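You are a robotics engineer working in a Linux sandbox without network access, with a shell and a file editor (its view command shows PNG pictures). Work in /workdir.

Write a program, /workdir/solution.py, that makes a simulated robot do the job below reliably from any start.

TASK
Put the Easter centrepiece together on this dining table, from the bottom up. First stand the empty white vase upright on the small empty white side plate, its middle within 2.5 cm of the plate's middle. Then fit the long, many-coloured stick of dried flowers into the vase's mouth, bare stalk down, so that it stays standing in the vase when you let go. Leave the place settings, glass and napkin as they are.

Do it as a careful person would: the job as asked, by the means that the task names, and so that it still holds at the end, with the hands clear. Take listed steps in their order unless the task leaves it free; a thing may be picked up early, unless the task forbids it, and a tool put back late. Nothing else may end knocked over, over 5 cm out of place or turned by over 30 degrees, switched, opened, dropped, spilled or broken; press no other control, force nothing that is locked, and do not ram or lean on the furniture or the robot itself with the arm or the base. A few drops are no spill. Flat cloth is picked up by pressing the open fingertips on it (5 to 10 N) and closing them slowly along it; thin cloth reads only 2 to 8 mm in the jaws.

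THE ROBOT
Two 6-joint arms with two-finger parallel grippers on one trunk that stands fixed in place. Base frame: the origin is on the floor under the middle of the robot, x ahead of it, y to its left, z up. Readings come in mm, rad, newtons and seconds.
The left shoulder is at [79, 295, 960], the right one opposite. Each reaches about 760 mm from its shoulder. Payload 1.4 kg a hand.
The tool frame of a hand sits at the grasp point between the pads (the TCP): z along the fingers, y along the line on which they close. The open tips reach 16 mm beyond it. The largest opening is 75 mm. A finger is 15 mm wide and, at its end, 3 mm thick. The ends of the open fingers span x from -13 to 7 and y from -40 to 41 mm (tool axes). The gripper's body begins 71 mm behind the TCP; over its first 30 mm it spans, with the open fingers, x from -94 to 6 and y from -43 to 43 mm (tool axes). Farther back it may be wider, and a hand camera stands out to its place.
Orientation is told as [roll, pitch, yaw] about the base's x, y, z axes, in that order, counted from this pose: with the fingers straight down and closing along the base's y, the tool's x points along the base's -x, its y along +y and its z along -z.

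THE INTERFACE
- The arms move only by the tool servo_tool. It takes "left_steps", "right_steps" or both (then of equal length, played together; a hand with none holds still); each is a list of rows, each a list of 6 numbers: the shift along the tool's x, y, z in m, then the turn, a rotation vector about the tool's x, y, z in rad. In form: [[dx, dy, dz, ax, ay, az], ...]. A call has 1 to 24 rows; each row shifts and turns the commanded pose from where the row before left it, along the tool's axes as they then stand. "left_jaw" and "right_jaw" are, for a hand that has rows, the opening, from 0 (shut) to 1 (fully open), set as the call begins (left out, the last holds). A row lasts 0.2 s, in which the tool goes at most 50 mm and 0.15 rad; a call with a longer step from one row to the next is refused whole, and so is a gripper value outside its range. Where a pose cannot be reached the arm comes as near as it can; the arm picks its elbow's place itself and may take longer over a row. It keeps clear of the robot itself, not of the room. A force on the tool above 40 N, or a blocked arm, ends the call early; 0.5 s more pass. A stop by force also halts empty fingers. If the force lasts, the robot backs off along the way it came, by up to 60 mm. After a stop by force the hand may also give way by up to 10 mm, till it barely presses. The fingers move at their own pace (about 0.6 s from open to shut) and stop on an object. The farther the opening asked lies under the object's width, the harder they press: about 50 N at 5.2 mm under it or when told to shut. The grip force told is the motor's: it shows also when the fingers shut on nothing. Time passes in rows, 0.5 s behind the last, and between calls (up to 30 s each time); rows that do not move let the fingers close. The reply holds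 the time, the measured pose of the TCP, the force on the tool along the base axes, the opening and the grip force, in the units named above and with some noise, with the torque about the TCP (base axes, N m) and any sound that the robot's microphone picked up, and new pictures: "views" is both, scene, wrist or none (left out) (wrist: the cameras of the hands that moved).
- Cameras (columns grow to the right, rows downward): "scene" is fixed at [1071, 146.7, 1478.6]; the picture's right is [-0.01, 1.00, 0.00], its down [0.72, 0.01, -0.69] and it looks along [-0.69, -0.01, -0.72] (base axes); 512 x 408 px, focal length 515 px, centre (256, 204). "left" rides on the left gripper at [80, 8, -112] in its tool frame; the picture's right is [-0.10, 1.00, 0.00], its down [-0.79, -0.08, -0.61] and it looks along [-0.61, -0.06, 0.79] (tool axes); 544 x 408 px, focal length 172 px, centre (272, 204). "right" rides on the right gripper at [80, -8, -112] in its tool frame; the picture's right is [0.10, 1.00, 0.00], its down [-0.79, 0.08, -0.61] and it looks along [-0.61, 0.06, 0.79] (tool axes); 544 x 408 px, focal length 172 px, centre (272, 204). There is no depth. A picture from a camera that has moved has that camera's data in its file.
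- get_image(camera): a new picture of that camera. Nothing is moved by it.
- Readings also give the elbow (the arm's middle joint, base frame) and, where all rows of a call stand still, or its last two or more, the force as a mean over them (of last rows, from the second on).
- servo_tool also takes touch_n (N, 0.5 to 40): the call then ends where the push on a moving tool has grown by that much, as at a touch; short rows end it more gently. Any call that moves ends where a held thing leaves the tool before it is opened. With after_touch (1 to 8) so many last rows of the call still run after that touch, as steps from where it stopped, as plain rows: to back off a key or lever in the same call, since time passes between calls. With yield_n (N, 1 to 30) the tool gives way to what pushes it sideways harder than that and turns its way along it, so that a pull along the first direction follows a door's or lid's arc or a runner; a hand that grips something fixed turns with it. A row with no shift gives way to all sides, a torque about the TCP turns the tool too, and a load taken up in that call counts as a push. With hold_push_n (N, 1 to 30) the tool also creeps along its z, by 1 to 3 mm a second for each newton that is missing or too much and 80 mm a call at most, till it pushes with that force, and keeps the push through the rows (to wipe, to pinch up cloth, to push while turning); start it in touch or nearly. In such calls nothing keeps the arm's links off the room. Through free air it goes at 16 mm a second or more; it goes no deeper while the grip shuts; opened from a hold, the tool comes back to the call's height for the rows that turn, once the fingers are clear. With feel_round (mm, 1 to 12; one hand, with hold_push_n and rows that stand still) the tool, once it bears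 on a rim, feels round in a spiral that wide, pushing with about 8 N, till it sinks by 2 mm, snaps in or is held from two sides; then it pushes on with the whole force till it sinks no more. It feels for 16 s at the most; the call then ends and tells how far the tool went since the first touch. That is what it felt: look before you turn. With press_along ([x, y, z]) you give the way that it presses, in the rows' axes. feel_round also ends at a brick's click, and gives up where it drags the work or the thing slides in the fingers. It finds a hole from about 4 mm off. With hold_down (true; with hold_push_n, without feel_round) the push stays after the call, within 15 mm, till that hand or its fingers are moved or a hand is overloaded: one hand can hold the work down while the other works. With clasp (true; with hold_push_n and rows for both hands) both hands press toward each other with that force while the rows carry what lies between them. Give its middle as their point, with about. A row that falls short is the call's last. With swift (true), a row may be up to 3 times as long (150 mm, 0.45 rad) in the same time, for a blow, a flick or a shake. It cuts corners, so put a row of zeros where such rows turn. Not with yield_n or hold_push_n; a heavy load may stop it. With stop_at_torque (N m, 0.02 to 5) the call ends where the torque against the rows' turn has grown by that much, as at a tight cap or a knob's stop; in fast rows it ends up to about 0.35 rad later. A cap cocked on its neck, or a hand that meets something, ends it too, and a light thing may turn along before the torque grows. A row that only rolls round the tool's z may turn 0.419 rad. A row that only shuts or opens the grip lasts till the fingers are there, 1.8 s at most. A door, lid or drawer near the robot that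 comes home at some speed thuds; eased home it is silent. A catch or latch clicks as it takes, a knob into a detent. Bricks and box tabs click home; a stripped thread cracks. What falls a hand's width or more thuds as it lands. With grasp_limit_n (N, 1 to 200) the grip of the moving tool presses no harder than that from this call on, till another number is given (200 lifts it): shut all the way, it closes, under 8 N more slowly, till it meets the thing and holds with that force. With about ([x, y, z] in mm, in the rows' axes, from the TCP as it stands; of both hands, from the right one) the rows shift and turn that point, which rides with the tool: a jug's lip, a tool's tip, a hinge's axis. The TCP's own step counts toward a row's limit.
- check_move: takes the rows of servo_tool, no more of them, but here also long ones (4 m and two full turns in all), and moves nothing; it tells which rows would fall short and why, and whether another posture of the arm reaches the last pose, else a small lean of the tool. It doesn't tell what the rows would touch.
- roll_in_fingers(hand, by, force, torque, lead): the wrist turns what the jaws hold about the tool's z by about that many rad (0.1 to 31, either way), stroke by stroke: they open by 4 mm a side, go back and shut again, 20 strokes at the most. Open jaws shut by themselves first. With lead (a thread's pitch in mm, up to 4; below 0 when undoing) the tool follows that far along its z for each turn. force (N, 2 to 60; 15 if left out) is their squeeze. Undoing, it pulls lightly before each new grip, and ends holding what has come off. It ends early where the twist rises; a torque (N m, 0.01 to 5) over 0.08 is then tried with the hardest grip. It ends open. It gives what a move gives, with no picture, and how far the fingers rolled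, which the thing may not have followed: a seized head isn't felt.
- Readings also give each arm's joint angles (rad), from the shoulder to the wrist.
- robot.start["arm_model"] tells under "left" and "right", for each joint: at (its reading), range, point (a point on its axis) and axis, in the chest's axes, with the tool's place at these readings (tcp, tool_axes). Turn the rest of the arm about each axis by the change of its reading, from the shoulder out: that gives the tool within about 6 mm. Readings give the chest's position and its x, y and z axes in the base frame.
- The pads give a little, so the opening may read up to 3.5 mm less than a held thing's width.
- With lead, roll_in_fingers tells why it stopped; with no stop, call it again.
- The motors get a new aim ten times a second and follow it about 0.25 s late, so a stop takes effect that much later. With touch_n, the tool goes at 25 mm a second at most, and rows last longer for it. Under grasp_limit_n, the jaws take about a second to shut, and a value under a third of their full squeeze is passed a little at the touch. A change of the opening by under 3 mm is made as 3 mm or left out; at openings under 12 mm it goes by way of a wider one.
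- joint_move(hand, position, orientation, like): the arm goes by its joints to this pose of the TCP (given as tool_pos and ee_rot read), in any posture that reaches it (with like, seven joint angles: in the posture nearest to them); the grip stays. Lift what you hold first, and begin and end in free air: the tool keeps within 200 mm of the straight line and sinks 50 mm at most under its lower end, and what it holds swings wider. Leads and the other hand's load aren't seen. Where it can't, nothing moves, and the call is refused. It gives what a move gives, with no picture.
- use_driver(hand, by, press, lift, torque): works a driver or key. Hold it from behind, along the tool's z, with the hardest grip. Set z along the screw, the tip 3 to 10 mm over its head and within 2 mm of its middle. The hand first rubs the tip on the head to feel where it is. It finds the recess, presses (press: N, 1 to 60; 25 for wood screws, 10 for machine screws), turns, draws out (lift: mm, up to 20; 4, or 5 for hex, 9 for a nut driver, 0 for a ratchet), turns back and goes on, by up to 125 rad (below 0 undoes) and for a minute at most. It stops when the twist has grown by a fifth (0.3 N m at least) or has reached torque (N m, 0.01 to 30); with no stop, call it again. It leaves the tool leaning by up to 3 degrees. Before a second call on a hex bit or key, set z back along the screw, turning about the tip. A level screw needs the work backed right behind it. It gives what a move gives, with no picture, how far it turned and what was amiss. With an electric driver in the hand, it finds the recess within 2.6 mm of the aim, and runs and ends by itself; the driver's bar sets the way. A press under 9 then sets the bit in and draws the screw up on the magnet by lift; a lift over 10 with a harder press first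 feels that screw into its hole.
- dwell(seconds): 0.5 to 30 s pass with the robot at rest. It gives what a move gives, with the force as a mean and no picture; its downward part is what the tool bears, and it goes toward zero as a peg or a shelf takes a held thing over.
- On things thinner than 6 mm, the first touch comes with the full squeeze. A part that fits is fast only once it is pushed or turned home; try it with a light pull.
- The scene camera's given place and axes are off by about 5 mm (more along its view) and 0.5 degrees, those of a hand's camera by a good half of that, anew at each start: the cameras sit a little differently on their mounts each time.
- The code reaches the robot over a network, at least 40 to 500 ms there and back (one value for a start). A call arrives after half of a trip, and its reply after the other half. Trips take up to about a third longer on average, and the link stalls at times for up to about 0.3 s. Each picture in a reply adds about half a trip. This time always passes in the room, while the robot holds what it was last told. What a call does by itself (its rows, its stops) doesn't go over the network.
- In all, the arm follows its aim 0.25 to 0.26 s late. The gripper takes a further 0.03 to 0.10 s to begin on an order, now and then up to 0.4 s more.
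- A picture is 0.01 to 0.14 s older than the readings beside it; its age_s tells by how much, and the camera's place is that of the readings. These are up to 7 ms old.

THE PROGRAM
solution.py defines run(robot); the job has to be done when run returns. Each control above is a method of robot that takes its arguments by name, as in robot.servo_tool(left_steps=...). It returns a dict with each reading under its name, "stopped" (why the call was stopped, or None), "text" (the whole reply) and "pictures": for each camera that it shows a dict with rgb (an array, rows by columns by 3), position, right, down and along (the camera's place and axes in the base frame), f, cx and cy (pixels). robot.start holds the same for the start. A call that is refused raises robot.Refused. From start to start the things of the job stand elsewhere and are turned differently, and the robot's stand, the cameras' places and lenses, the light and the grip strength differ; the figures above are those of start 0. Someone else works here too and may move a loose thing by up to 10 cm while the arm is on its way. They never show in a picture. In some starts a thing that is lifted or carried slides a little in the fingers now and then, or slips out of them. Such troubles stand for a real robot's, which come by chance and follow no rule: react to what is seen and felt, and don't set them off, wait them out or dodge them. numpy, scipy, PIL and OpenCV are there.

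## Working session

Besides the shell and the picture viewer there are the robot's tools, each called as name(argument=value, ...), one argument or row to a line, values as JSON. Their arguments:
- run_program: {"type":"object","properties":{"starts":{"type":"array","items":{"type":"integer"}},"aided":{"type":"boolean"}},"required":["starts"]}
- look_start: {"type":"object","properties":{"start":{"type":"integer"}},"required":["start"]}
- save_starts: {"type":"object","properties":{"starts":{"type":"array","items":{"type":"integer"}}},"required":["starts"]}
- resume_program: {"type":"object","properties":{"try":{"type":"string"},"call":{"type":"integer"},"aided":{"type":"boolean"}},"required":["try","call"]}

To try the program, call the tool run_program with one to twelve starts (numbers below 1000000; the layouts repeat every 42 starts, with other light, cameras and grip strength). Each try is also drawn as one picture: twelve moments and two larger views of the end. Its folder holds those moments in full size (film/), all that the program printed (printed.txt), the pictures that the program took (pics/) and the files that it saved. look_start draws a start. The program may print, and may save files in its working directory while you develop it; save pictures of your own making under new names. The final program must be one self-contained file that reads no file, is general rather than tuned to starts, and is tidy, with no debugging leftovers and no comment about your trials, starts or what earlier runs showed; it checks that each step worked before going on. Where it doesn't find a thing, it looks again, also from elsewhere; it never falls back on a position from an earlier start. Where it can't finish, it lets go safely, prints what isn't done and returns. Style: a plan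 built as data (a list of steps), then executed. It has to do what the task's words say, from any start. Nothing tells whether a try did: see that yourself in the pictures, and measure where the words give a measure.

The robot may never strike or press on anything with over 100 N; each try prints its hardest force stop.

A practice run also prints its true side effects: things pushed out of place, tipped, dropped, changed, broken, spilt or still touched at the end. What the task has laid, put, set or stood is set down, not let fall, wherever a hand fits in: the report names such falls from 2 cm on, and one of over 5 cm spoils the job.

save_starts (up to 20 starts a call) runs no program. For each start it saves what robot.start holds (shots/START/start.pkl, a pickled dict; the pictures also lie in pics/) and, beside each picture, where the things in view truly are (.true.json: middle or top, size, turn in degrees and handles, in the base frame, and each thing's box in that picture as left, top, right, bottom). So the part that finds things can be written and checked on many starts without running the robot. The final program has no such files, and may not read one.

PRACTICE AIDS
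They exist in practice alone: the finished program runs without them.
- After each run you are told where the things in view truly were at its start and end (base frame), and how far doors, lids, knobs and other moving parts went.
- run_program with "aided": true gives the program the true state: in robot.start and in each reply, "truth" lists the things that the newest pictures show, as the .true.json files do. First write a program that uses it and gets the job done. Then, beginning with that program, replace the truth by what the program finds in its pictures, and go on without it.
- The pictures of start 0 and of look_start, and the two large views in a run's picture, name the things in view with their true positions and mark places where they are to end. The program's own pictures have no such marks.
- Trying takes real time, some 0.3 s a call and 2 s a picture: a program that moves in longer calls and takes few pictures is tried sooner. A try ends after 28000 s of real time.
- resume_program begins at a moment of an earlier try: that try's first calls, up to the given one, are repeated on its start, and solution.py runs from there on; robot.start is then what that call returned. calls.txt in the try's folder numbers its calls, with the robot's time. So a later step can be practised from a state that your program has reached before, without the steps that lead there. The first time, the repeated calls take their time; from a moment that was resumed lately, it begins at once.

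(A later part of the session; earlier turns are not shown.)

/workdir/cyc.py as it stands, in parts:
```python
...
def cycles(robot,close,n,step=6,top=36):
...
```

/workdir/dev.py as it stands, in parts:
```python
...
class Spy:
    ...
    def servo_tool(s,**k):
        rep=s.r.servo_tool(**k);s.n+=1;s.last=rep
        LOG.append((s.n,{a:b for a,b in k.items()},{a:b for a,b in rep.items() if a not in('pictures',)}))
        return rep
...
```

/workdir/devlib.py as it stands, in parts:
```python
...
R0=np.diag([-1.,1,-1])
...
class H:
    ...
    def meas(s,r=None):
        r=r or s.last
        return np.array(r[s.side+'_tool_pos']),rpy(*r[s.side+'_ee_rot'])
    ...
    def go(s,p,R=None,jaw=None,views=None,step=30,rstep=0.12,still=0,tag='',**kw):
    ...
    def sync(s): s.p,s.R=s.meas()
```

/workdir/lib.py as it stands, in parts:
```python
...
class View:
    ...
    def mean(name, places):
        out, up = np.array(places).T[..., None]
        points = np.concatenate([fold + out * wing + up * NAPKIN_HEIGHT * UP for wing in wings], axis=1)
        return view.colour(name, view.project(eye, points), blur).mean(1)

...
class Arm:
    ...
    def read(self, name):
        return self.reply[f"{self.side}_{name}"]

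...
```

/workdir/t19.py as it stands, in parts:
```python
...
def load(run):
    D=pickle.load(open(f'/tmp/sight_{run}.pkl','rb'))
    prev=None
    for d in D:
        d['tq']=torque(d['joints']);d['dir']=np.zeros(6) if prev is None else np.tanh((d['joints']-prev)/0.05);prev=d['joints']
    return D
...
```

```bash
cd /workdir && cat runs/030_start101/cyc.txt
```

```text
0 25.2/5.9 | 25.2/6.0 25.2/6.2 25.2/6.2 28.1/1.5 25.2/6.8 25.2/6.4 25.2/5.7 25.2/6.2 | 25.2/6.2 magenta 1609 128
1 26.2/4.6[0,0,0]y0t2 | 26.2/4.9 26.2/4.3 26.2/4.7 26.2/5.1 26.2/4.8 26.2/4.9 26.2/4.6 26.2/4.6 | 26.2/5.1[0,0,0]y0t2 magenta 1810 118
2 26.2/3.8 | 26.2/4.5 26.2/3.8 26.2/4.5 26.2/4.0 26.2/4.2 24.0/6.8[1,0,-2]y0t7 24.0/6.5[1,0,-2]y0t7 24.0/7.0[1,0,-2]y0t7 | 21.8/13.5[1,0,-3]y0t0 magenta 1518 112
3 23.8/2.4 | 23.8/1.6 23.8/1.7 23.8/2.1 23.8/1.9 23.8/1.9 23.8/2.0 23.8/1.5 23.8/1.5 | 23.8/1.9 magenta 1437 126
4 23.5/2.2 | 23.5/1.9 23.6/2.2[0,1,-1]y0t2 23.6/1.8[0,1,-1]y0t2 23.6/2.5[0,1,-1]y0t2 23.5/1.9[0,0,-2]y0t2 23.5/2.2[0,1,-2]y0t2 23.6/2.6[0,0,-2]y0t2 23.6/2.1[0,0,-2]y0t2 | 23.5/2.3 magenta 1430 121
5 21.8/5.5 | 21.8/4.8 21.8/4.8[-1,1,-2]y0t2 21.8/4.9[-1,1,-2]y0t2 21.8/5.2[0,0,-2]y0t2 21.8/4.6[-1,0,-2]y0t2 21.8/4.3[-1,0,-3]y0t2 21.8/4.9[-1,0,-3]y0t2 21.8/4.9[-1,0,-3]y0t2 | 21.8/4.9 magenta 1501 119
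6 21.8/4.9 | 21.8/5.3 21.8/4.5 21.8/5.2[0,0,-2]y0t2 21.8/4.6[0,1,-2]y0t2 21.8/4.7[0,0,-2]y0t2 21.8/4.5[1,0,-3]y0t2 21.8/4.6[1,1,-3]y0t2 21.8/4.2[1,1,-3]y0t2 | 21.8/4.5 magenta 1477 120
7 22.4/3.4 | 22.4/2.6 22.4/4.3[0,1,-1]y0t2 22.4/3.9[0,1,-2]y0t2 22.4/3.3[-1,-1,-3]y0t2 22.4/3.2[-1,0,-3]y0t2 22.4/3.9[0,0,-3]y0t2 22.4/4.2[0,0,-3]y0t2 22.4/4.1[0,0,-3]y0t2 | 22.4/3.9[0,0,-1]y0t4 magenta 1527 114
8 21.1/6.3 | 21.1/6.7 21.1/6.0 21.1/6.4 21.1/6.6 21.1/6.3 21.4/4.3 21.2/4.6 21.2/5.1 | 21.2/4.4[1,0,-2]y0t5 magenta 1445 112
9 22.1/3.6 | 22.1/4.0 22.1/3.1[-2,1,0]y0t2 22.1/4.0[-2,0,-1]y0t2 22.1/3.3[-1,1,-1]y0t2 22.1/3.6[-2,1,-1]y0t2 22.1/4.0[-1,0,-1]y0t2 22.1/3.8[-1,0,-1]y0t2 22.1/3.5[-1,0,-1]y0t2 | 22.1/3.5 magenta 1472 114
```

```bash
cd /workdir && cat >> cyc.py <<'EOF'
def stepped(target,log):
    def close(robot):
        def ask(w):
            r=robot.servo_tool(left_steps=S*2,left_jaw=w/75);log.write(f"{w:.1f}>{r['left_width']}/{r['left_finger_force']} ");return r
        aim=37.2
        while True:
            aim-=3.2;r=ask(aim)
            if r['left_finger_force']>1.6 or aim<16:break
        for k in range(3):
            f=r['left_finger_force']
            if abs(f-target)<0.6:break
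            new=aim-(target-f)/1.2
            if abs(new-aim)<3.2: ask(max(aim,new)+3.6)
            aim=new;r=ask(aim)
        log.write('\n');log.flush()
        return r
    return close
EOF
cat > solution.py <<'EOF'
import sys;sys.path.insert(0,"/workdir")
import cyc
def run(robot): cyc.cycles(robot,cyc.stepped(4.8,open('close.txt','w')),10)
EOF
```

```text
(no output)
```

resume_program(
  try="025_start101",
  call=79,
  aided=true,
)

```text
start 101: the program ran to its end; ended at 473 s after 218 calls; force stops 0; side effects: easter palm broken; picture: runs/031_start101/film.png
truly, at the start (base frame, mm): vase middle [633.0, 170.0, 820.0], turned 55.0 degrees; side plate middle [488.0, -64.0, 768.0], turned 135.0 degrees; dried flower palm middle [429.0, 12.0, 775.0], turned -135.0 degrees; tall glass middle [352.0, 76.0, 828.0], turned 135.0 degrees; soup spoon middle [206.0, 223.0, 766.0], turned -42.0 degrees; folded daffodil napkin middle [374.0, 45.0, 837.0], turned -133.0 degrees; boiled egg half middle [395.0, 309.0, 777.0], turned 39.0 degrees; soup plate middle [382.0, 322.0, 784.0], turned 126.0 degrees; glass charger plate middle [382.0, 325.0, 770.0], turned -154.0 degrees; sausage slice middle [386.0, 353.0, 773.0], turned 135.0 degrees; fork middle [490.0, 498.0, 766.0], turned -48.0 degrees
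truly, at the end (base frame, mm): vase middle [490.0, -66.0, 824.0], turned 39.0 degrees; side plate middle [488.0, -64.0, 768.0], turned 135.0 degrees; dried flower palm middle [585.0, 154.0, 776.0], turned -137.0 degrees; folded daffodil napkin middle [373.0, 45.0, 837.0], turned -133.0 degrees; tall glass middle [352.0, 76.0, 828.0], turned 135.0 degrees; boiled egg half middle [395.0, 309.0, 777.0], turned 39.0 degrees; soup plate middle [382.0, 322.0, 784.0], turned 126.0 degrees; glass charger plate middle [382.0, 325.0, 770.0], turned -154.0 degrees; sausage slice middle [386.0, 353.0, 773.0], turned 135.0 degrees; sausage slice middle [794.0, -57.0, 773.0], turned 135.0 degrees; soup plate middle [793.0, -84.0, 784.0], turned -70.0 degrees; glass charger plate middle [792.0, -85.0, 770.0], turned 118.0 degrees; fork middle [682.0, -262.0, 766.0], turned 137.0 degrees; boiled egg half middle [806.0, -100.0, 777.0], turned 43.0 degrees; soup spoon middle [206.0, 223.0, 766.0], turned -42.0 degrees; fork middle [490.0, 498.0, 766.0], turned -48.0 degrees
```

```bash
cd /workdir && cat runs/031_start101/close.txt runs/031_start101/cyc.txt
```

```text
34.0>34.2/0.1 30.8>30.9/0.1 27.6>26.2/1.8 31.2>31.3/0.1 25.1>23.5/6.1 29.8>29.6/0.1 26.2>25.2/3.3 29.8>30.3/0.1 24.9>23.3/6.6 
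34.0>34.3/0.0 30.8>31.3/0.1 27.6>27.4/1.1 24.4>22.8/7.8 30.5>30.8/0.0 26.9>26.9/0.0 22.9>21.6/4.1 26.5>26.5/0.0 22.3>20.6/6.2 
34.0>33.7/0.1 30.8>30.6/0.0 27.6>27.5/0.1 24.4>23.0/2.1 28.0>28.1/0.1 22.2>23.3/0.2 18.3>18.2/0.0 14.3>14.6/0.2 
34.0>34.2/0.0 30.8>31.3/0.2 27.6>27.2/0.1 24.4>24.1/0.0 21.2>21.2/0.1 18.0>18.2/0.0 14.8>13.3/3.6 18.4>18.4/0.0 13.8>13.1/3.9 17.4>17.2/0.1 13.1>10.4/44.3 46.0>45.6/0.2 
34.0>33.7/0.0 30.8>30.6/0.0 27.6>27.5/0.1 24.4>24.7/0.0 21.2>21.6/0.1 18.0>17.7/0.1 14.8>14.6/0.8 11.5>11.7/0.1 7.6>7.7/0.1 3.6>2.9/0.0 
34.0>33.8/0.1 30.8>30.9/0.0 27.6>27.9/0.1 24.4>24.8/0.0 21.2>20.9/0.0 18.0>17.9/0.0 14.8>15.0/0.0 10.8>10.9/0.0 6.8>7.7/0.1 2.9>3.2/0.0 
34.0>34.3/0.0 30.8>30.3/0.1 27.6>27.4/0.0 24.4>24.3/0.0 21.2>21.2/0.1 18.0>18.4/0.1 14.8>14.3/0.0 10.8>10.4/0.0 6.8>7.5/0.0 2.8>2.7/0.1 
34.0>34.0/0.1 30.8>30.9/0.1 27.6>28.1/0.1 24.4>24.0/0.1 21.2>21.1/0.1 18.0>18.0/0.0 14.8>15.0/0.1 10.9>11.1/0.0 6.9>6.6/0.0 2.9>2.7/0.1 
34.0>33.7/0.0 30.8>30.6/0.0 27.6>27.5/0.0 24.4>24.7/0.0 21.2>21.6/0.0 18.0>17.7/0.1 14.8>14.6/0.1 10.9>10.5/0.2 7.1>7.1/0.1 3.1>2.4/0.1 
34.0>33.8/0.1 30.8>30.9/0.0 27.6>27.9/0.0 24.4>24.0/0.1 21.2>20.9/0.0 18.0>17.9/0.0 14.8>15.0/0.0 10.8>10.9/0.1 6.9>7.0/0.0 2.9>3.6/0.1 
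0 23.3/6.6! | 23.3/7.4 23.3/6.1 23.3/7.1 23.3/6.9[-1,1,-2]y0t2 23.3/6.7 23.3/6.9 23.3/7.2 23.3/7.3 | 23.3/6.9 magenta 1592 129
1 20.6/6.2! | 20.6/6.4 20.6/6.0 20.6/6.6[0,0,-2]y0t2 20.6/6.9 20.6/6.8 20.6/6.5[0,0,-2]y0t2 20.6/6.5[0,0,-2]y0t2 20.6/6.9[0,0,-2]y0t2 | 20.6/6.9 magenta 1496 110
2 14.6/0.2! | 14.3/2.0 14.3/1.4 14.3/1.8 14.3/1.8 14.3/2.2 14.3/1.5 14.3/1.6 14.3/1.9 | 14.3/1.8 magenta 782 120
3 45.6/0.2 | 45.6/0.0[3,-2,0]y0t0 45.6/0.1[4,-3,-7]y0t0 45.6/0.0[4,-3,-11]y0t0 45.6/0.1[4,-3,-19]y0t0 45.6/0.0[4,-3,-25]y0t0 45.6/0.1[5,-2,-31]y0t0 45.6/0.1[5,-2,-31]y0t0 45.6/0.1[5,-2,-31]y0t0 | 45.6/0.0[-2,0,-8]y0t0 magenta 682 119
4 2.9/0.0[0,0,0]y0t7 | 2.9/0.0[2,2,0]y0t10 2.9/0.1[5,-2,-4]y0t3 2.9/0.0[5,-1,-11]y0t0 2.9/0.1[5,-1,-18]y0t0 2.9/0.3[6,-1,-23]y0t0 2.9/0.0[6,-1,-30]y0t0 2.9/0.0[6,-1,-30]y0t0 2.9/0.0[6,-1,-30]y0t0 | 2.9/0.2[0,2,-8]y0t0 magenta 500 145
5 3.2/0.0 | 3.2/0.0[4,-1,-1]y0t0 3.2/0.0[3,-1,-5]y0t0 3.2/0.0[5,-2,-7]y0t0 3.2/0.0[5,-2,-13]y0t0 3.2/0.0[6,-2,-19]y0t0 3.2/0.1[6,-2,-24]y0t0 3.2/0.0[6,-2,-24]y0t0 3.2/0.2[6,-2,-24]y0t0 | 3.2/0.1 magenta 489 151
6 2.7/0.1 | 2.7/0.0[4,-2,0]y0t0 2.7/0.1[6,-3,-1]y0t0 2.7/0.1[6,-3,-8]y0t0 2.7/0.0[7,-3,-13]y0t0 2.7/0.1[7,-4,-19]y0t0 2.7/0.0[8,-4,-23]y0t0 2.7/0.1[8,-4,-24]y0t0 2.7/0.1[8,-4,-24]y0t0 | 2.7/0.1 magenta 508 138
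7 2.7/0.1 | 2.7/0.0[3,-2,-2]y0t0 2.7/0.0[5,-2,-3]y0t0 2.7/0.1[5,-2,-9]y0t0 2.7/0.1[5,-2,-16]y0t0 2.7/0.1[6,-2,-20]y0t0 2.7/0.0[6,-3,-28]y0t0 2.7/0.0[6,-3,-27]y0t0 2.7/0.0[6,-3,-27]y0t0 | 2.7/0.1[-1,0,-5]y0t0 magenta 532 132
8 2.4/0.1 | 2.4/0.0[5,-2,0]y0t0 2.4/0.1[7,-3,-1]y0t0 2.4/0.0[7,-3,-7]y0t0 2.4/0.0[7,-4,-14]y0t0 2.4/0.0[7,-2,-19]y0t0 2.4/0.0[8,-3,-27]y0t0 2.4/0.0[8,-3,-27]y0t0 2.4/0.0[8,-3,-27]y0t0 | 2.4/0.1[1,-1,-3]y0t0 magenta 520 129
9 3.6/0.1 | 3.6/0.0[2,-2,0]y0t0 3.6/0.1[5,-2,-4]y0t0 3.6/0.1[5,-3,-9]y0t0 3.6/0.1[5,-2,-15]y0t0 3.6/0.1[6,-3,-22]y0t0 3.6/0.2[6,-2,-27]y0t0 3.6/0.1[6,-3,-28]y0t0 3.6/0.1[6,-3,-28]y0t0 | 3.6/0.1[-2,0,-5]y0t0 magenta 501 121
```

```bash
cd /workdir && cat >> cyc.py <<'EOF'
def bounded(target,lim,log):
    def close(robot):
        def ask(w,n=4,**k):
            robot.servo_tool(left_steps=S*n,left_jaw=w/75,**k);r=robot.servo_tool(left_steps=S)
            log.write(f"{w:.1f}>{r['left_width']}/{r['left_finger_force']}{r['stopped'] or ''} ");return r
        r=ask(0,6,grasp_limit_n=1.5)
        for k in range(4):
            w,f=r['left_width'],r['left_finger_force']
            aim=w+1.3-(target-f)/1.7
            ask(w+5.5,2);r=ask(aim,grasp_limit_n=lim)
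            if r['left_finger_force']>3.2:break
        log.write('\n');log.flush()
        return r
    return close
EOF
cat > solution.py <<'EOF'
import sys;sys.path.insert(0,"/workdir")
import cyc
def run(robot): cyc.cycles(robot,cyc.bounded(5.0,4.5,open('close.txt','w')),10,step=9)
EOF
```

```text
(no output)
```

resume_program(
  try="025_start101",
  call=79,
  aided=true,
)

```text
start 101: the program crashed; ended at 481 s after 210 calls; force stops 0; side effects: easter palm broken; picture: runs/032_start101/film.png
truly, at the start (base frame, mm): vase middle [633.0, 170.0, 820.0], turned 55.0 degrees; side plate middle [488.0, -64.0, 768.0], turned 135.0 degrees; dried flower palm middle [429.0, 12.0, 775.0], turned -135.0 degrees; tall glass middle [352.0, 76.0, 828.0], turned 135.0 degrees; soup spoon middle [206.0, 223.0, 766.0], turned -42.0 degrees; folded daffodil napkin middle [374.0, 45.0, 837.0], turned -133.0 degrees; boiled egg half middle [395.0, 309.0, 777.0], turned 39.0 degrees; soup plate middle [382.0, 322.0, 784.0], turned 126.0 degrees; glass charger plate middle [382.0, 325.0, 770.0], turned -154.0 degrees; sausage slice middle [386.0, 353.0, 773.0], turned 135.0 degrees; fork middle [490.0, 498.0, 766.0], turned -48.0 degrees
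truly, at the end (base frame, mm): vase middle [490.0, -66.0, 824.0], turned 39.0 degrees; side plate middle [488.0, -64.0, 768.0], turned 135.0 degrees; dried flower palm middle [586.0, 158.0, 776.0], turned -136.0 degrees; folded daffodil napkin middle [373.0, 45.0, 837.0], turned -133.0 degrees; tall glass middle [352.0, 76.0, 828.0], turned 135.0 degrees; boiled egg half middle [395.0, 309.0, 777.0], turned 39.0 degrees; soup plate middle [382.0, 322.0, 784.0], turned 126.0 degrees; glass charger plate middle [382.0, 325.0, 770.0], turned -154.0 degrees; sausage slice middle [386.0, 353.0, 773.0], turned 135.0 degrees; sausage slice middle [794.0, -57.0, 773.0], turned 135.0 degrees; soup plate middle [793.0, -84.0, 784.0], turned -70.0 degrees; glass charger plate middle [792.0, -85.0, 770.0], turned 118.0 degrees; fork middle [682.0, -262.0, 766.0], turned 137.0 degrees; boiled egg half middle [806.0, -100.0, 777.0], turned 43.0 degrees; soup spoon middle [206.0, 223.0, 766.0], turned -42.0 degrees; fork middle [490.0, 498.0, 766.0], turned -48.0 degrees
Traceback (most recent call last):
  File "solution.py", line 3, in run
    def run(robot): cyc.cycles(robot,cyc.bounded(5.0,4.5,open('close.txt','w')),10,step=9)
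                    ~~~~~~~~~~^^^^^^^^^^^^^^^^^^^^^^^^^^^^^^^^^^^^^^^^^^^^^^^^^^^^^^^^^^^^
  File "/workdir/cyc.py", line 16, in cycles
    r=close(robot);ref=st(r);o=[f(r,ref),'|']
  File "/workdir/cyc.py", line 55, in close
    ask(w+5.5,2);r=ask(aim,grasp_limit_n=lim)
                   ~~~^^^^^^^^^^^^^^^^^^^^^^^
  File "/workdir/cyc.py", line 49, in ask
    robot.servo_tool(left_steps=S*n,left_jaw=w/75,**k);r=robot.servo_tool(left_steps=S)
    ~~~~~~~~~~~~~~~~^^^^^^^^^^^^^^^^^^^^^^^^^^^^^^^^^^
Refused: -0.02109803921568628 is not a number from 0 to 1
```

```bash
cd /workdir && d=$(ls -d runs/*_start101 | tail -1); echo $d; cat $d/close.txt $d/cyc.txt
```

```text
runs/032_start101
0.0>28.6/1.3 34.1>34.7/0.0 27.7>27.0/3.2 32.5>33.0/0.0 27.2>27.0/3.3 
0.0>29.2/1.5 34.7>34.3/0.0 28.4>28.1/0.1 33.6>33.2/0.0 26.5>26.2/0.9 31.7>32.1/0.0 25.1>24.0/2.3 29.5>29.9/0.1 23.7>22.8/4.1 
0.0>22.6/4.1 28.1>28.6/0.1 23.4>23.5/3.2 29.0>29.4/0.0 23.7>24.1/1.3 29.6>29.1/0.1 23.2>23.0/3.4 
0.0>22.8/4.2 28.3>28.7/0.0 23.6>22.8/4.1 
0.0>21.6/5.7 27.1>26.5/0.0 23.3>22.4/4.6 
0.0>24.0/2.2 29.5>29.9/0.1 23.7>23.0/4.2 
0.0>23.1/1.4 28.6>29.1/0.1 22.3>22.8/2.1 28.3>28.7/0.1 22.4>21.6/4.4 
0.0>17.0/2.4 22.5>21.9/0.0 16.8>17.3/0.3 22.8>23.3/0.1 15.8>14.5/1.2 20.0>20.6/0.2 13.6>13.8/1.6 19.3>18.9/0.0 13.1>12.8/4.1 
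0.0>11.1/2.0 16.6>17.2/0.0 10.6>10.4/1.7 15.9>16.3/0.1 9.8>8.8/0.2 14.3>13.9/0.0 7.3>6.5/0.1 12.0>11.6/0.1 4.9>4.1/0.0 
0.0>0.0/5.7 5.5>6.0/0.0 1.7>2.0/0.1 7.5>8.0/0.1 0.4>0.0/0.1 5.5>6.0/0.1 0 27.0/3.3 | 27.0/3.7 27.0/3.0 27.0/4.0[0,0,-2]y0t2 27.0/4.0[0,-1,-3]y0t2 27.0/3.0[0,-1,-3]y0t2 27.0/3.9[0,-1,-3]y0t2 | 27.0/3.4 magenta 1737 129
1 22.8/4.1 | 22.8/3.8 22.8/4.0 22.8/3.6[1,0,-2]y0t2 22.8/4.3 22.8/3.9 22.8/3.5 | 22.8/3.5 magenta 1571 123
2 23.0/3.4 | 23.0/4.1[-1,0,-1]y-1t2 23.0/3.1 23.0/4.1 23.0/3.4 23.0/4.0 23.0/3.5 | 23.0/3.2 magenta 1459 113
3 22.8/4.1 | 22.6/3.2 22.8/4.0 22.8/4.3[0,-1,-3]y0t2 22.8/4.4[0,0,-2]y0t2 22.8/3.9[0,0,-2]y0t2 22.8/4.5[0,0,-2]y0t2 | 22.8/4.2 magenta 1440 108
4 22.4/4.6[0,0,0]y0t2 | 22.4/4.1[-1,0,0]y0t3 22.4/4.3[-1,0,-1]y0t3 22.4/4.5[-1,-1,-1]y0t3 22.4/4.6[-1,-1,-1]y0t3 22.4/4.0[0,0,-1]y0t3 22.4/4.0[0,0,-1]y0t3 | 22.4/4.2 magenta 1335 115
5 23.0/4.2 | 23.0/4.2[1,1,-1]y1t2 22.8/3.7[0,1,-1]y1t2 22.8/3.4[1,1,-1]y1t2 22.8/3.5[1,1,0]y1t2 22.8/3.1[1,1,-1]y1t2 22.8/3.2[1,1,-1]y1t2 | 22.8/3.2[0,0,2]y1t3 magenta 1336 123
6 21.6/4.4 | 21.6/4.2[-1,0,0]y0t2 21.6/4.1[0,1,-1]y0t2 21.6/3.9[0,1,0]y0t2 21.6/4.3[0,0,-2]y0t2 21.6/4.2[0,0,-2]y0t2 21.6/4.0[0,0,-2]y0t2 | 21.6/3.9 magenta 1282 119
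7 12.8/4.1 | 12.8/3.6 12.8/3.8 12.8/3.5 12.8/3.5 12.8/4.2 12.8/4.4 | 12.8/3.0 magenta 849 148
8 4.1/0.0 | 4.1/0.0[3,-2,-3]y0t0 4.1/0.1[4,-1,-8]y0t0 4.1/0.1[4,-2,-16]y0t0 4.1/0.0[4,-3,-25]y0t0 4.1/0.1[4,-3,-25]y0t0 4.1/0.0[4,-3,-25]y0t0 | 4.1/0.0[-2,1,-3]y0t0 magenta 881 132
```

```bash
cd /workdir && ls runs/032_start101/pics | grep left.png | tr '\n' ' '; python3 -c "
import glob,cv2,numpy as np
fs=sorted(glob.glob('runs/032_start101/pics/*_left.png'))[-9:]
ims=[cv2.resize(cv2.imread(f)[20:260,170:380],None,fx=1.6,fy=1.6) for f in fs]
while len(ims)%5: ims.append(ims[0]*0)
cv2.imwrite('m.png',np.vstack([np.hstack(ims[k:k+5]) for k in range(0,len(ims),5)]))"
```

```text
127_left.png 157_left.png 183_left.png 201_left.png 218_left.png 235_left.png 256_left.png 286_left.png 315_left.png 
```

View /workdir/m.png

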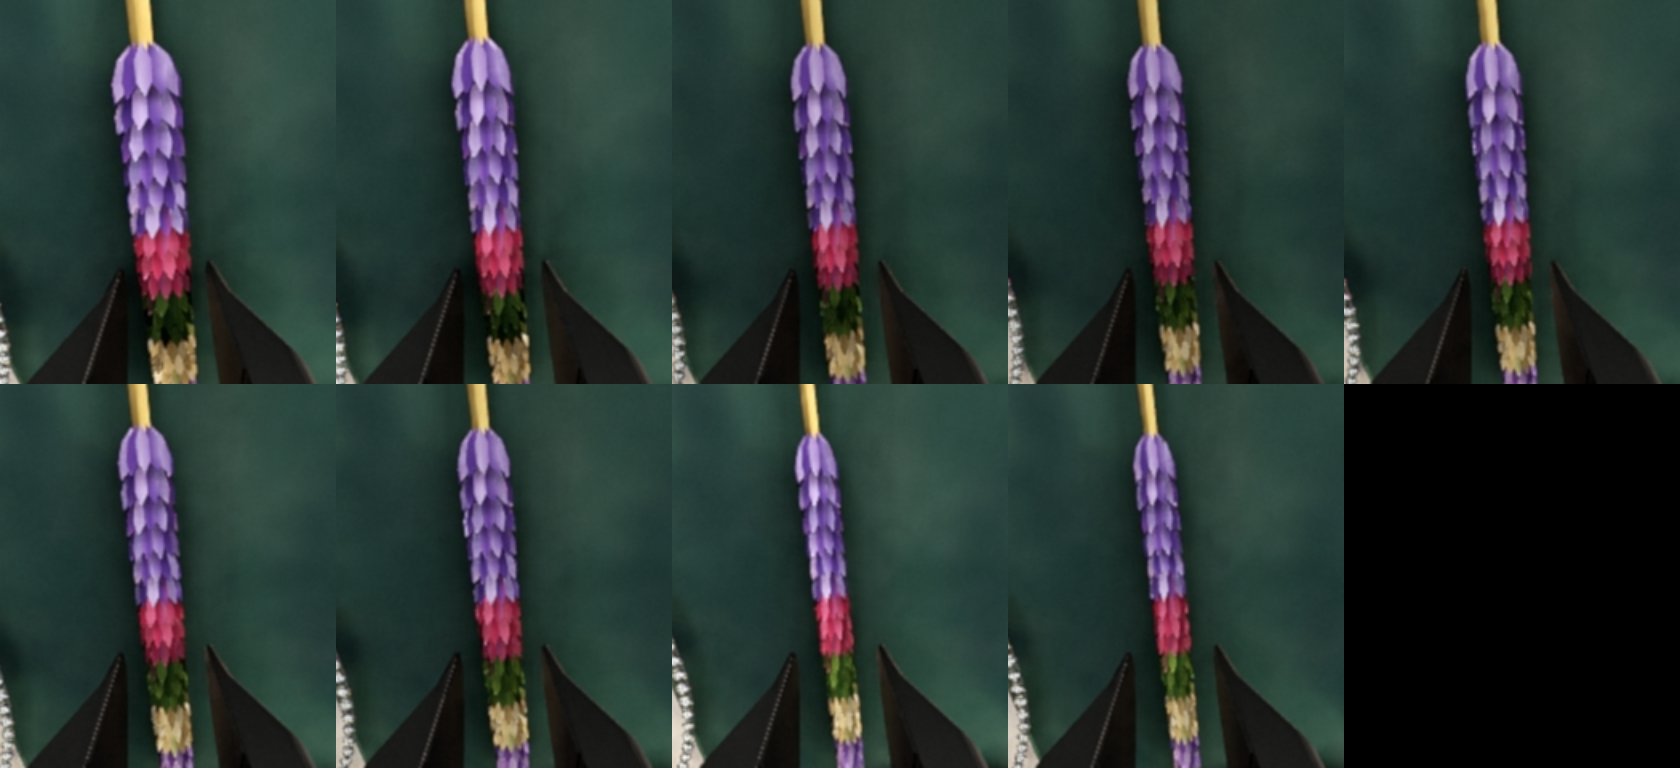

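```bash
cd /workdir && cat > dent.py <<'EOF'
import sys;sys.path.insert(0,"/workdir")
import numpy as np,cv2
S=[[0.]*6]
class T:
    def __init__(s,robot): s.r=robot;s.out=open('dent.txt','w');s.o=[]
    def ask(s,w,n=4,lim=None,more=1):
        k={} if lim is None else dict(grasp_limit_n=lim)
        r=s.r.servo_tool(left_steps=S*n,left_jaw=w/75,**k);t=f"{w:.1f}{'' if lim is None else '@%g'%lim}>{r['left_width']}/{r['left_finger_force']}"+(f"<{r['stopped']}>" if r['stopped'] else '')
        for _ in range(more): r=s.r.servo_tool(left_steps=S);t+=f",{r['left_width']}/{r['left_finger_force']}"
        s.o.append(t);return r['left_width'],r['left_finger_force']
    def pic(s):
        r=s.r.servo_tool(left_steps=S*3,views='wrist');im=np.asarray(r['pictures']['left']['rgb'],float)[60:150,200:340]
        m=np.clip((im[...,2]-im[...,1]-4)/16,0,1)
        print(*s.o,'  PX %.1f'%m.sum(1).mean(),file=s.out);s.out.flush();s.o=[]
EOF
cat > solution.py <<'EOF'
import sys;sys.path.insert(0,"/workdir")
import dent
def run(robot):
    t=dent.T(robot);t.pic();t.ask(44,more=0);t.pic();t.pic()
    for k in range(2): t.ask(0,6,1.5);t.ask(44,more=0);t.pic()
    for k in range(3): t.ask(0,6,2.5);t.ask(44,4,200,0);t.pic()
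    for lim,aim in ((1.5,27),(2.5,26),(2.5,27.5),(3.5,26),(3.5,27.5),(4.5,28.4),(4.5,26.5),(4.5,28.4),(200,28.4),(200,27.5)):
        t.ask(34,2,more=0);t.ask(aim,4,lim,2);t.ask(44,more=0);t.pic()
    t.ask(0,6,1.5);t.ask(44,more=0);t.pic()
EOF
```

```text
(no output)
```

resume_program(
  try="025_start101",
  call=79,
)

```text
start 101: the program ran to its end; ended at 343 s after 88 calls; force stops 0; side effects: none; picture: runs/033_start101/film.png
truly, at the start (base frame, mm): vase middle [633.0, 170.0, 820.0], turned 55.0 degrees; side plate middle [488.0, -64.0, 768.0], turned 135.0 degrees; dried flower palm middle [429.0, 12.0, 775.0], turned -135.0 degrees; tall glass middle [352.0, 76.0, 828.0], turned 135.0 degrees; soup spoon middle [206.0, 223.0, 766.0], turned -42.0 degrees; folded daffodil napkin middle [374.0, 45.0, 837.0], turned -133.0 degrees; boiled egg half middle [395.0, 309.0, 777.0], turned 39.0 degrees; soup plate middle [382.0, 322.0, 784.0], turned 126.0 degrees; glass charger plate middle [382.0, 325.0, 770.0], turned -154.0 degrees; sausage slice middle [386.0, 353.0, 773.0], turned 135.0 degrees; fork middle [490.0, 498.0, 766.0], turned -48.0 degrees
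truly, at the end (base frame, mm): vase middle [490.0, -66.0, 824.0], turned 39.0 degrees; side plate middle [488.0, -64.0, 768.0], turned 135.0 degrees; dried flower palm middle [577.0, 157.0, 776.0], turned -136.0 degrees; folded daffodil napkin middle [373.0, 45.0, 837.0], turned -133.0 degrees; tall glass middle [352.0, 76.0, 828.0], turned 135.0 degrees; boiled egg half middle [395.0, 309.0, 777.0], turned 39.0 degrees; soup plate middle [382.0, 322.0, 784.0], turned 126.0 degrees; glass charger plate middle [382.0, 325.0, 770.0], turned -154.0 degrees; sausage slice middle [386.0, 353.0, 773.0], turned 135.0 degrees; sausage slice middle [794.0, -57.0, 773.0], turned 135.0 degrees; glass charger plate middle [792.0, -85.0, 770.0], turned 118.0 degrees; soup plate middle [793.0, -84.0, 784.0], turned -70.0 degrees; fork middle [682.0, -262.0, 766.0], turned 137.0 degrees; soup spoon middle [206.0, 223.0, 766.0], turned -42.0 degrees; boiled egg half middle [806.0, -100.0, 777.0], turned 43.0 degrees; fork middle [490.0, 498.0, 766.0], turned -48.0 degrees
```

```bash
cd /workdir && d=$(ls -d runs/*_start101 | tail -1); echo $d; cat $d/dent.txt
```

```text
runs/033_start101
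  PX 37.1
44.0>44.0/0.1   PX 44.4
  PX 44.5
0.0@1.5>29.4/1.0,29.4/1.1 44.0>44.4/0.0   PX 43.5
0.0@1.5>28.7/1.2,28.7/2.1 44.0>43.9/0.1   PX 44.0
0.0@2.5>28.2/2.0,28.4/1.7 44.0@200>44.4/0.1   PX 44.1
0.0@2.5>26.4/4.5,26.4/4.3 44.0@200>44.4/0.0   PX 44.1
0.0@2.5>25.3/6.1,25.3/6.3 44.0@200>44.4/0.0   PX 43.6
34.0>34.3/0.2 27.0@1.5>27.0/3.8<stopped in row 4 (left hand): the held thing left the tool; the commanded pose is now the measured one>,27.0/3.2,27.0/3.0 44.0>44.0/0.0   PX 43.4
34.0>32.0/0.0 26.0@2.5>28.2/1.8,28.2/1.8,28.2/2.0 44.0>44.4/0.1   PX 43.6
34.0>34.3/0.0 27.5@2.5>28.1/2.4<stopped in row 4 (left hand): the held thing left the tool; the commanded pose is now the measured one>,28.1/2.3,28.1/2.7 44.0>44.0/0.1   PX 43.3
34.0>32.1/0.0 26.0@3.5>26.2/4.2<stopped in row 4 (left hand): the held thing left the tool; the commanded pose is now the measured one>,26.2/4.6,26.2/4.8 44.0>44.2/0.1   PX 43.5
34.0>32.3/0.0 27.5@3.5>25.5/6.0<stopped in row 4 (left hand): the held thing left the tool; the commanded pose is now the measured one>,26.0/5.0,26.0/5.3 44.0>44.0/0.0   PX 43.6
34.0>35.0/0.1 28.4@4.5>27.0/3.0,27.0/3.7,27.0/2.9 44.0>44.0/0.0   PX 43.5
34.0>34.2/0.1 26.5@4.5>26.5/3.7<stopped in row 4 (left hand): the held thing left the tool; the commanded pose is now the measured one>,26.5/4.1,26.5/3.8 44.0>44.5/0.1   PX 43.4
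34.0>34.5/0.1 28.4@4.5>26.7/3.4<stopped in row 3 (left hand): the held thing left the tool; the commanded pose is now the measured one>,26.7/4.3,26.7/3.1 44.0>43.7/0.0   PX 43.5
34.0>34.7/0.0 28.4@200>26.7/3.4,26.7/3.6,26.7/3.7 44.0>43.7/0.0   PX 43.6
34.0>33.7/0.0 27.5@200>26.2/4.4<stopped in row 4 (left hand): the held thing left the tool; the commanded pose is now the measured one>,26.4/4.2,26.4/4.3 44.0>44.4/0.0   PX 43.4
0.0@1.5>26.0/4.4,26.0/5.1 44.0>44.0/0.1   PX 43.3
```

```bash
cd /workdir && cat > solution.py <<'EOF'
import sys;sys.path.insert(0,"/workdir")
import dent
def run(robot):
    t=dent.T(robot);t.ask(27.3,2);t.pic();t.ask(27.3,4,5,2);t.ask(27.3,4,8,2);t.ask(27.3,4,200,2);t.pic();t.ask(44,more=0);t.pic()
    for d in (0.0,0.6,1.2,1.8):
        w,f=t.ask(0,6,2.5);t.ask(w+d,2);t.ask(w+d,4,7,2);t.ask(44,more=0);t.pic()
EOF
```

```text
(no output)
```

resume_program(
  try="025_start101",
  call=79,
)

```text
start 101: the program ran to its end; ended at 278 s after 51 calls; force stops 0; side effects: none; picture: runs/034_start101/film.png
truly, at the start (base frame, mm): vase middle [633.0, 170.0, 820.0], turned 55.0 degrees; side plate middle [488.0, -64.0, 768.0], turned 135.0 degrees; dried flower palm middle [429.0, 12.0, 775.0], turned -135.0 degrees; tall glass middle [352.0, 76.0, 828.0], turned 135.0 degrees; soup spoon middle [206.0, 223.0, 766.0], turned -42.0 degrees; folded daffodil napkin middle [374.0, 45.0, 837.0], turned -133.0 degrees; boiled egg half middle [395.0, 309.0, 777.0], turned 39.0 degrees; soup plate middle [382.0, 322.0, 784.0], turned 126.0 degrees; glass charger plate middle [382.0, 325.0, 770.0], turned -154.0 degrees; sausage slice middle [386.0, 353.0, 773.0], turned 135.0 degrees; fork middle [490.0, 498.0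, 766.0], turned -48.0 degrees
truly, at the end (base frame, mm): vase middle [490.0, -66.0, 824.0], turned 39.0 degrees; side plate middle [488.0, -64.0, 768.0], turned 135.0 degrees; dried flower palm middle [578.0, 156.0, 776.0], turned -136.0 degrees; folded daffodil napkin middle [373.0, 45.0, 837.0], turned -133.0 degrees; tall glass middle [352.0, 76.0, 828.0], turned 135.0 degrees; boiled egg half middle [395.0, 309.0, 777.0], turned 39.0 degrees; soup plate middle [382.0, 322.0, 784.0], turned 126.0 degrees; glass charger plate middle [382.0, 325.0, 770.0], turned -154.0 degrees; sausage slice middle [386.0, 353.0, 773.0], turned 135.0 degrees; sausage slice middle [794.0, -57.0, 773.0], turned 135.0 degrees; glass charger plate middle [792.0, -85.0, 770.0], turned 118.0 degrees; soup plate middle [793.0, -84.0, 784.0], turned -70.0 degrees; fork middle [682.0, -262.0, 766.0], turned 137.0 degrees; soup spoon middle [206.0, 223.0, 766.0], turned -42.0 degrees; boiled egg half middle [806.0, -100.0, 777.0], turned 43.0 degrees; fork middle [490.0, 498.0, 766.0], turned -48.0 degrees
```

```bash
cd /workdir && d=$(ls -d runs/*_start101 | tail -1); echo $d; cat $d/dent.txt
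```

```text
runs/034_start101
27.3>26.2/4.6,26.2/4.5   PX 37.1
27.3@5>26.2/4.9,26.2/4.8,26.2/4.8 27.3@8>26.2/5.0,26.2/4.8,26.2/5.0 27.3@200>26.2/4.5,26.2/4.9,26.2/4.6   PX 37.1
44.0>44.0/0.0   PX 44.5
0.0@2.5>26.2/4.7,26.2/5.1 26.2>26.2/4.9,26.2/4.9 26.2@7>26.2/4.7,26.2/4.5,26.2/4.1 44.0>44.2/0.1   PX 43.7
0.0@2.5>26.2/4.3,26.2/4.5 26.8>26.2/3.9,26.2/4.7 26.8@7>26.2/4.6,26.2/4.4,26.2/4.5 44.0>44.2/0.1   PX 44.1
0.0@2.5>26.2/4.4,26.2/4.4 27.4>26.2/4.1,26.2/4.9 27.4@7>26.2/4.7,26.2/4.5,26.2/5.0 44.0>44.2/0.0   PX 44.0
0.0@2.5>25.2/6.8,25.2/6.3 27.0>25.2/5.8,25.2/6.7 27.0@7>25.2/6.6,25.2/6.8,25.2/5.8 44.0>44.2/0.0   PX 43.6
```

```bash
cd /workdir && cat > solution.py <<'EOF'
import sys;sys.path.insert(0,"/workdir")
import pickle
L={n:k for n,k,r in pickle.load(open('/workdir/runs/025_start101/log.pkl','rb'))}
def run(robot):
    o=[]
    for n in (80,81,82,83,85,86):
        k=dict(L[n]);k['left_jaw']=27.3/75
        r=robot.servo_tool(**k);t=[x for x in r.get('truth',[]) if 'palm' in x['name']][0]
        print(n,r['left_width'],r['left_finger_force'],r['stopped'],r['left_tool_pos'],t['centre'],t['tilt'])
EOF
```

```text
(no output)
```

resume_program(
  try="025_start101",
  call=79,
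  aided=true,
)

```text
start 101: the program ran to its end; ended at 225 s after 6 calls; force stops 0; side effects: easter palm is still touched; picture: runs/035_start101/film.png
truly, at the start (base frame, mm): vase middle [633.0, 170.0, 820.0], turned 55.0 degrees; side plate middle [488.0, -64.0, 768.0], turned 135.0 degrees; dried flower palm middle [429.0, 12.0, 775.0], turned -135.0 degrees; tall glass middle [352.0, 76.0, 828.0], turned 135.0 degrees; soup spoon middle [206.0, 223.0, 766.0], turned -42.0 degrees; folded daffodil napkin middle [374.0, 45.0, 837.0], turned -133.0 degrees; boiled egg half middle [395.0, 309.0, 777.0], turned 39.0 degrees; soup plate middle [382.0, 322.0, 784.0], turned 126.0 degrees; glass charger plate middle [382.0, 325.0, 770.0], turned -154.0 degrees; sausage slice middle [386.0, 353.0, 773.0], turned 135.0 degrees; fork middle [490.0, 498.0, 766.0], turned -48.0 degrees
truly, at the end (base frame, mm): vase middle [490.0, -66.0, 824.0], turned 39.0 degrees; side plate middle [488.0, -64.0, 768.0], turned 135.0 degrees; dried flower palm middle [492.0, -51.0, 1090.0], turned 40.0 degrees; fork middle [682.0, -262.0, 766.0], turned 137.0 degrees; folded daffodil napkin middle [373.0, 45.0, 837.0], turned -133.0 degrees; tall glass middle [352.0, 76.0, 828.0], turned 135.0 degrees
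80 26.2 4.6 None [559.9, 140.7, 802.5] [579.0, 160.0, 797.0] 0
81 26.2 4.6 None [559.9, 140.7, 829.4] [581.0, 160.0, 824.0] 0
82 26.2 4.4 None [559.3, 140.6, 857.9] [581.0, 160.0, 851.0] 0
83 26.2 4.5 None [559.3, 139.5, 889.7] [584.0, 159.0, 881.0] 0
85 26.2 4.7 None [584.3, 154.3, 1027.2] [578.0, 182.0, 1022.0] 46
86 26.2 4.7 None [502.4, -39.4, 1113.7] [492.0, -51.0, 1090.0] 82
```

```bash
cd /workdir && cat > cyc.py <<'EOF'
"""grip test: close, lift, hold, lower, open; logs width/force and the stick's place against the hand"""
import sys;sys.path.insert(0,"/workdir")
import numpy as np
from devlib import *
S=[[0.]*6]
def cycles(robot,hold,n,lim=2.5,heights=(7,14,21,28,35,42)):
    h=H(robot,'left');h.report=lambda tag='':None
    p0=h.p.copy();R0=h.R.copy();out=open('cyc.txt','w')
    def call(**k):
        r=robot.servo_tool(**k);h.last=r
        if r['stopped']: h.sync();o.append('<stop>')
        return r
    def st(r):
        t=[x for x in r.get('truth',[]) if 'palm' in x['name']][0]
        return np.array(t['centre'])-r['left_tool_pos'],t['yaw'],t['tilt']
    def f(r,ref):
        d,y,t=st(r);return f"{r['left_width']}/{r['left_finger_force']}"+('' if np.abs(d-ref[0]).max()<3.5 and abs(y-ref[1])<2 and t<4 else f"{np.round(d-ref[0]).astype(int).tolist()}t{t}".replace(' ',''))+('!' if r['stopped'] else '')
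    for k in range(n):
        o=[]
        call(left_steps=S*4,left_jaw=44/75)
        r=call(left_steps=S*2,views='wrist');im=np.asarray(r['pictures']['left']['rgb'],float)[60:150,200:340]
        o.append('PX %.1f z%.0f'%(np.clip((im[...,2]-im[...,1]-4)/16,0,1).sum(1).mean(),h.meas()[0][2]))
        call(left_steps=S*6,left_jaw=0.0,grasp_limit_n=lim);r=call(left_steps=S)
        if hold is not None: r=call(left_steps=S,left_jaw=(r['left_width']+hold)/75)
        ref=st(r);o+=[f(r,ref),'|']
        for z in heights:
            r=h.go(p0+[0,0,z+3],R0,step=50);o.append(f(r,ref))
            if r['stopped']: h.sync()
        r=h.go(p0+[0,0,-1],R0,step=10);o+=['|',f(r,ref)]
        if r['stopped']: h.sync();h.go(p0+[0,0,-1],R0,step=10)
        print(k,*o,file=out);out.flush()
    call(left_steps=S*4,left_jaw=44/75)
EOF
cat > solution.py <<'EOF'
import sys;sys.path.insert(0,"/workdir")
import cyc
def run(robot): cyc.cycles(robot,0.8,14)
EOF
```

```text
(no output)
```

resume_program(
  try="025_start101",
  call=79,
  aided=true,
)

```text
start 101: the program ran to its end; ended at 433 s after 169 calls; force stops 0; side effects: easter palm broken; picture: runs/036_start101/film.png
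truly, at the start (base frame, mm): vase middle [633.0, 170.0, 820.0], turned 55.0 degrees; side plate middle [488.0, -64.0, 768.0], turned 135.0 degrees; dried flower palm middle [429.0, 12.0, 775.0], turned -135.0 degrees; tall glass middle [352.0, 76.0, 828.0], turned 135.0 degrees; soup spoon middle [206.0, 223.0, 766.0], turned -42.0 degrees; folded daffodil napkin middle [374.0, 45.0, 837.0], turned -133.0 degrees; boiled egg half middle [395.0, 309.0, 777.0], turned 39.0 degrees; soup plate middle [382.0, 322.0, 784.0], turned 126.0 degrees; glass charger plate middle [382.0, 325.0, 770.0], turned -154.0 degrees; sausage slice middle [386.0, 353.0, 773.0], turned 135.0 degrees; fork middle [490.0, 498.0, 766.0], turned -48.0 degrees
truly, at the end (base frame, mm): vase middle [490.0, -66.0, 824.0], turned 39.0 degrees; side plate middle [488.0, -64.0, 768.0], turned 135.0 degrees; dried flower palm middle [582.0, 159.0, 775.0], turned -136.0 degrees; folded daffodil napkin middle [373.0, 45.0, 837.0], turned -133.0 degrees; tall glass middle [352.0, 76.0, 828.0], turned 135.0 degrees; boiled egg half middle [395.0, 309.0, 777.0], turned 39.0 degrees; soup plate middle [382.0, 322.0, 784.0], turned 126.0 degrees; glass charger plate middle [382.0, 325.0, 770.0], turned -154.0 degrees; sausage slice middle [386.0, 353.0, 773.0], turned 135.0 degrees; sausage slice middle [794.0, -57.0, 773.0], turned 135.0 degrees; glass charger plate middle [792.0, -85.0, 770.0], turned 118.0 degrees; soup plate middle [793.0, -84.0, 784.0], turned -70.0 degrees; fork middle [682.0, -262.0, 766.0], turned 137.0 degrees; soup spoon middle [206.0, 223.0, 766.0], turned -42.0 degrees; boiled egg half middle [806.0, -100.0, 777.0], turned 43.0 degrees; fork middle [490.0, 498.0,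 766.0], turned -48.0 degrees
```

```bash
cd /workdir && d=$(ls -d runs/*_start101 | tail -1); echo $d; cat $d/cyc.txt
```

```text
runs/036_start101
0 PX 44.6 z780 26.2/4.6 | 26.2/4.6 26.2/4.9 26.2/4.4 26.2/4.8 26.2/5.2 26.2/4.8 | 26.2/5.0
1 PX 40.3 z792 26.4/4.9 | 26.2/4.1 26.4/5.2 26.4/4.9 26.4/5.3 26.4/5.3 26.4/5.9 | 26.4/5.5
2 PX 39.3 z793 25.7/6.5 | 25.7/6.5 25.7/6.4 25.7/6.5 25.7/6.3 25.7/7.2 25.7/7.0 | 25.7/6.4
3 PX 40.9 z789 29.2/1.2 | 29.1/1.8[0,1,-1]t4 29.1/0.4[-1,1,-3]t10 28.9/0.0[1,-1,-11]t0 28.9/0.1[1,-1,-16]t0 28.9/0.0[1,0,-26]t0 28.9/0.1[1,0,-31]t0 | 28.9/0.0[-2,0,-6]t0
4 PX 39.1 z794 23.6/3.5 | 23.5/2.1 19.7/3.4[-1,2,-4]t3! 19.7/4.1[-1,1,-5]t4 19.7/3.3[-1,1,-6]t4 19.7/3.4[-1,1,-6]t4 19.7/3.8[0,1,-6]t4 | 19.6/3.5[0,0,-4]t4
5 PX 34.2 z788 23.1/1.7 | 23.1/2.3[0,0,-1]t4 23.1/2.1[1,0,-1]t5 23.1/1.3[0,1,-1]t4 23.1/2.0[1,0,-2]t5 23.1/1.8[1,0,-2]t5 23.1/2.2[1,0,-1]t5 | 23.1/2.3
6 PX 34.7 z786 24.1/0.7 | 20.7/4.4[0,0,0]t4! 20.7/3.9[-1,-1,-1]t4 20.7/4.8[0,0,-1]t5 20.7/4.2[-1,-1,-2]t5 20.7/4.6[0,-1,-2]t5 20.7/4.2[-1,0,-1]t5 | 20.7/4.0
7 PX 33.9 z785 20.1/6.0 | 20.1/6.1[0,1,0]t4 20.1/6.0[0,0,-1]t4 20.1/6.2[1,-1,-1]t4 20.1/6.3[1,0,-2]t4 20.1/6.4[1,0,-2]t5 20.1/6.5[1,0,-2]t5 | 20.1/5.1
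8 PX 34.0 z786 20.2/5.9 | 20.2/5.7 20.2/5.4[-1,1,-1]t4 20.2/5.9[0,1,-1]t4 20.2/5.8[-1,1,-1]t4 20.2/5.8[0,0,-2]t4 20.2/5.4[0,1,-2]t4 | 20.2/5.4
9 PX 33.5 z786 20.4/5.1 | 20.4/5.5[0,0,0]t4 20.4/5.0[-1,0,-1]t5 20.4/5.9[0,0,-1]t5 20.4/5.6[0,0,-1]t5 20.4/5.0[0,-1,-2]t5 20.4/5.2[0,-1,-2]t5 | 20.4/5.4
10 PX 34.2 z784 20.6/4.4 | 20.6/5.1[-1,1,0]t4 20.6/4.7[0,0,-2]t5 20.6/4.6[0,0,-1]t5 20.6/4.9[0,1,-2]t5 20.6/5.3[1,1,-2]t5 20.6/4.5[2,2,-2]t5 | 20.6/4.6
11 PX 33.1 z787 20.6/4.9 | 20.6/4.6 20.6/4.8[-1,0,0]t4 20.6/5.0[0,1,-1]t5 20.6/5.0[0,0,-1]t5 20.6/5.0[1,0,-2]t5 20.6/4.9[0,0,-2]t5 | 20.6/4.8
12 PX 34.1 z786 20.6/4.2 | 20.6/4.9[0,0,0]t4 20.6/4.7[0,0,-1]t4 20.6/5.0[0,-1,-1]t4 20.6/5.0[1,0,-2]t5 20.6/4.7[1,-1,-2]t4 20.6/4.6[2,-1,-2]t4 | 20.6/5.1
13 PX 33.1 z789 22.3/2.5 | 22.3/2.0[0,1,0]t4 22.3/2.2[-1,0,-1]t4 22.3/2.6[0,0,-1]t5 22.3/2.3[0,0,-2]t5 22.3/2.3[-1,0,-2]t5 22.3/2.6[0,0,-2]t5 | 22.3/2.0
```

```bash
cd /workdir && python3 - <<'EOF'
s=open('cyc.py').read()
s=s.replace("def cycles(robot,hold,n,","def cycles(robot,mode,n,")
s=s.replace("""        call(left_steps=S*4,left_jaw=44/75)
        r=call(left_steps=S*2,views""","""        call(left_steps=S*4,left_jaw=44/75)
        for _ in range(4):
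            e=p0-h.meas()[0]
            if abs(e[2])<1.5 and np.abs(e).max()<3: break
            h.go(h.p+e,R0)
        low=h.p.copy()
        r=call(left_steps=S*2,views""")
s=s.replace("""        if hold is not None: r=call(left_steps=S,left_jaw=(r['left_width']+hold)/75)
""","""        o.append(f"({r['left_width']}/{r['left_finger_force']})");w,g=r['left_width'],r['left_finger_force']
        if mode=='hold': r=call(left_steps=S,left_jaw=(w+1.2)/75)
        if mode=='again':
            call(left_steps=S*3,left_jaw=42/75);call(left_steps=S*4,left_jaw=(w+1.3-(4.3-g)/1.4)/75,grasp_limit_n=200);r=call(left_steps=S*2)
""")
s=s.replace("h.go(p0+[0,0,-1],R0,step=10)","h.go(low+[0,0,-3],R0,step=10)")
open('cyc.py','w').write(s)
EOF
cat > solution.py <<'EOF'
import sys;sys.path.insert(0,"/workdir")
import cyc
def run(robot): cyc.cycles(robot,'again',14)
EOF
```

```text
(no output)
```

resume_program(
  try="025_start101",
  call=79,
  aided=true,
)

```text
start 101: the program ran to its end; ended at 507 s after 226 calls; force stops 0; side effects: easter palm broken; picture: runs/037_start101/film.png
truly, at the start (base frame, mm): vase middle [633.0, 170.0, 820.0], turned 55.0 degrees; side plate middle [488.0, -64.0, 768.0], turned 135.0 degrees; dried flower palm middle [429.0, 12.0, 775.0], turned -135.0 degrees; tall glass middle [352.0, 76.0, 828.0], turned 135.0 degrees; soup spoon middle [206.0, 223.0, 766.0], turned -42.0 degrees; folded daffodil napkin middle [374.0, 45.0, 837.0], turned -133.0 degrees; boiled egg half middle [395.0, 309.0, 777.0], turned 39.0 degrees; soup plate middle [382.0, 322.0, 784.0], turned 126.0 degrees; glass charger plate middle [382.0, 325.0, 770.0], turned -154.0 degrees; sausage slice middle [386.0, 353.0, 773.0],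 turned 135.0 degrees; fork middle [490.0, 498.0, 766.0], turned -48.0 degrees
truly, at the end (base frame, mm): vase middle [490.0, -66.0, 824.0], turned 39.0 degrees; side plate middle [488.0, -64.0, 768.0], turned 135.0 degrees; dried flower palm middle [581.0, 160.0, 775.0], turned -136.0 degrees; folded daffodil napkin middle [373.0, 45.0, 837.0], turned -133.0 degrees; tall glass middle [352.0, 76.0, 828.0], turned 135.0 degrees; boiled egg half middle [395.0, 309.0, 777.0], turned 39.0 degrees; soup plate middle [382.0, 322.0, 784.0], turned 126.0 degrees; glass charger plate middle [382.0, 325.0, 770.0], turned -154.0 degrees; sausage slice middle [386.0, 353.0, 773.0], turned 135.0 degrees; sausage slice middle [794.0, -57.0, 773.0], turned 135.0 degrees; glass charger plate middle [792.0, -85.0, 770.0], turned 118.0 degrees; soup plate middle [793.0, -84.0, 784.0], turned -70.0 degrees; fork middle [682.0, -262.0, 766.0], turned 137.0 degrees; soup spoon middle [206.0, 223.0, 766.0], turned -42.0 degrees; boiled egg half middle [806.0, -100.0, 777.0], turned 43.0 degrees; fork middle [490.0, 498.0, 766.0], turned -48.0 degrees
```

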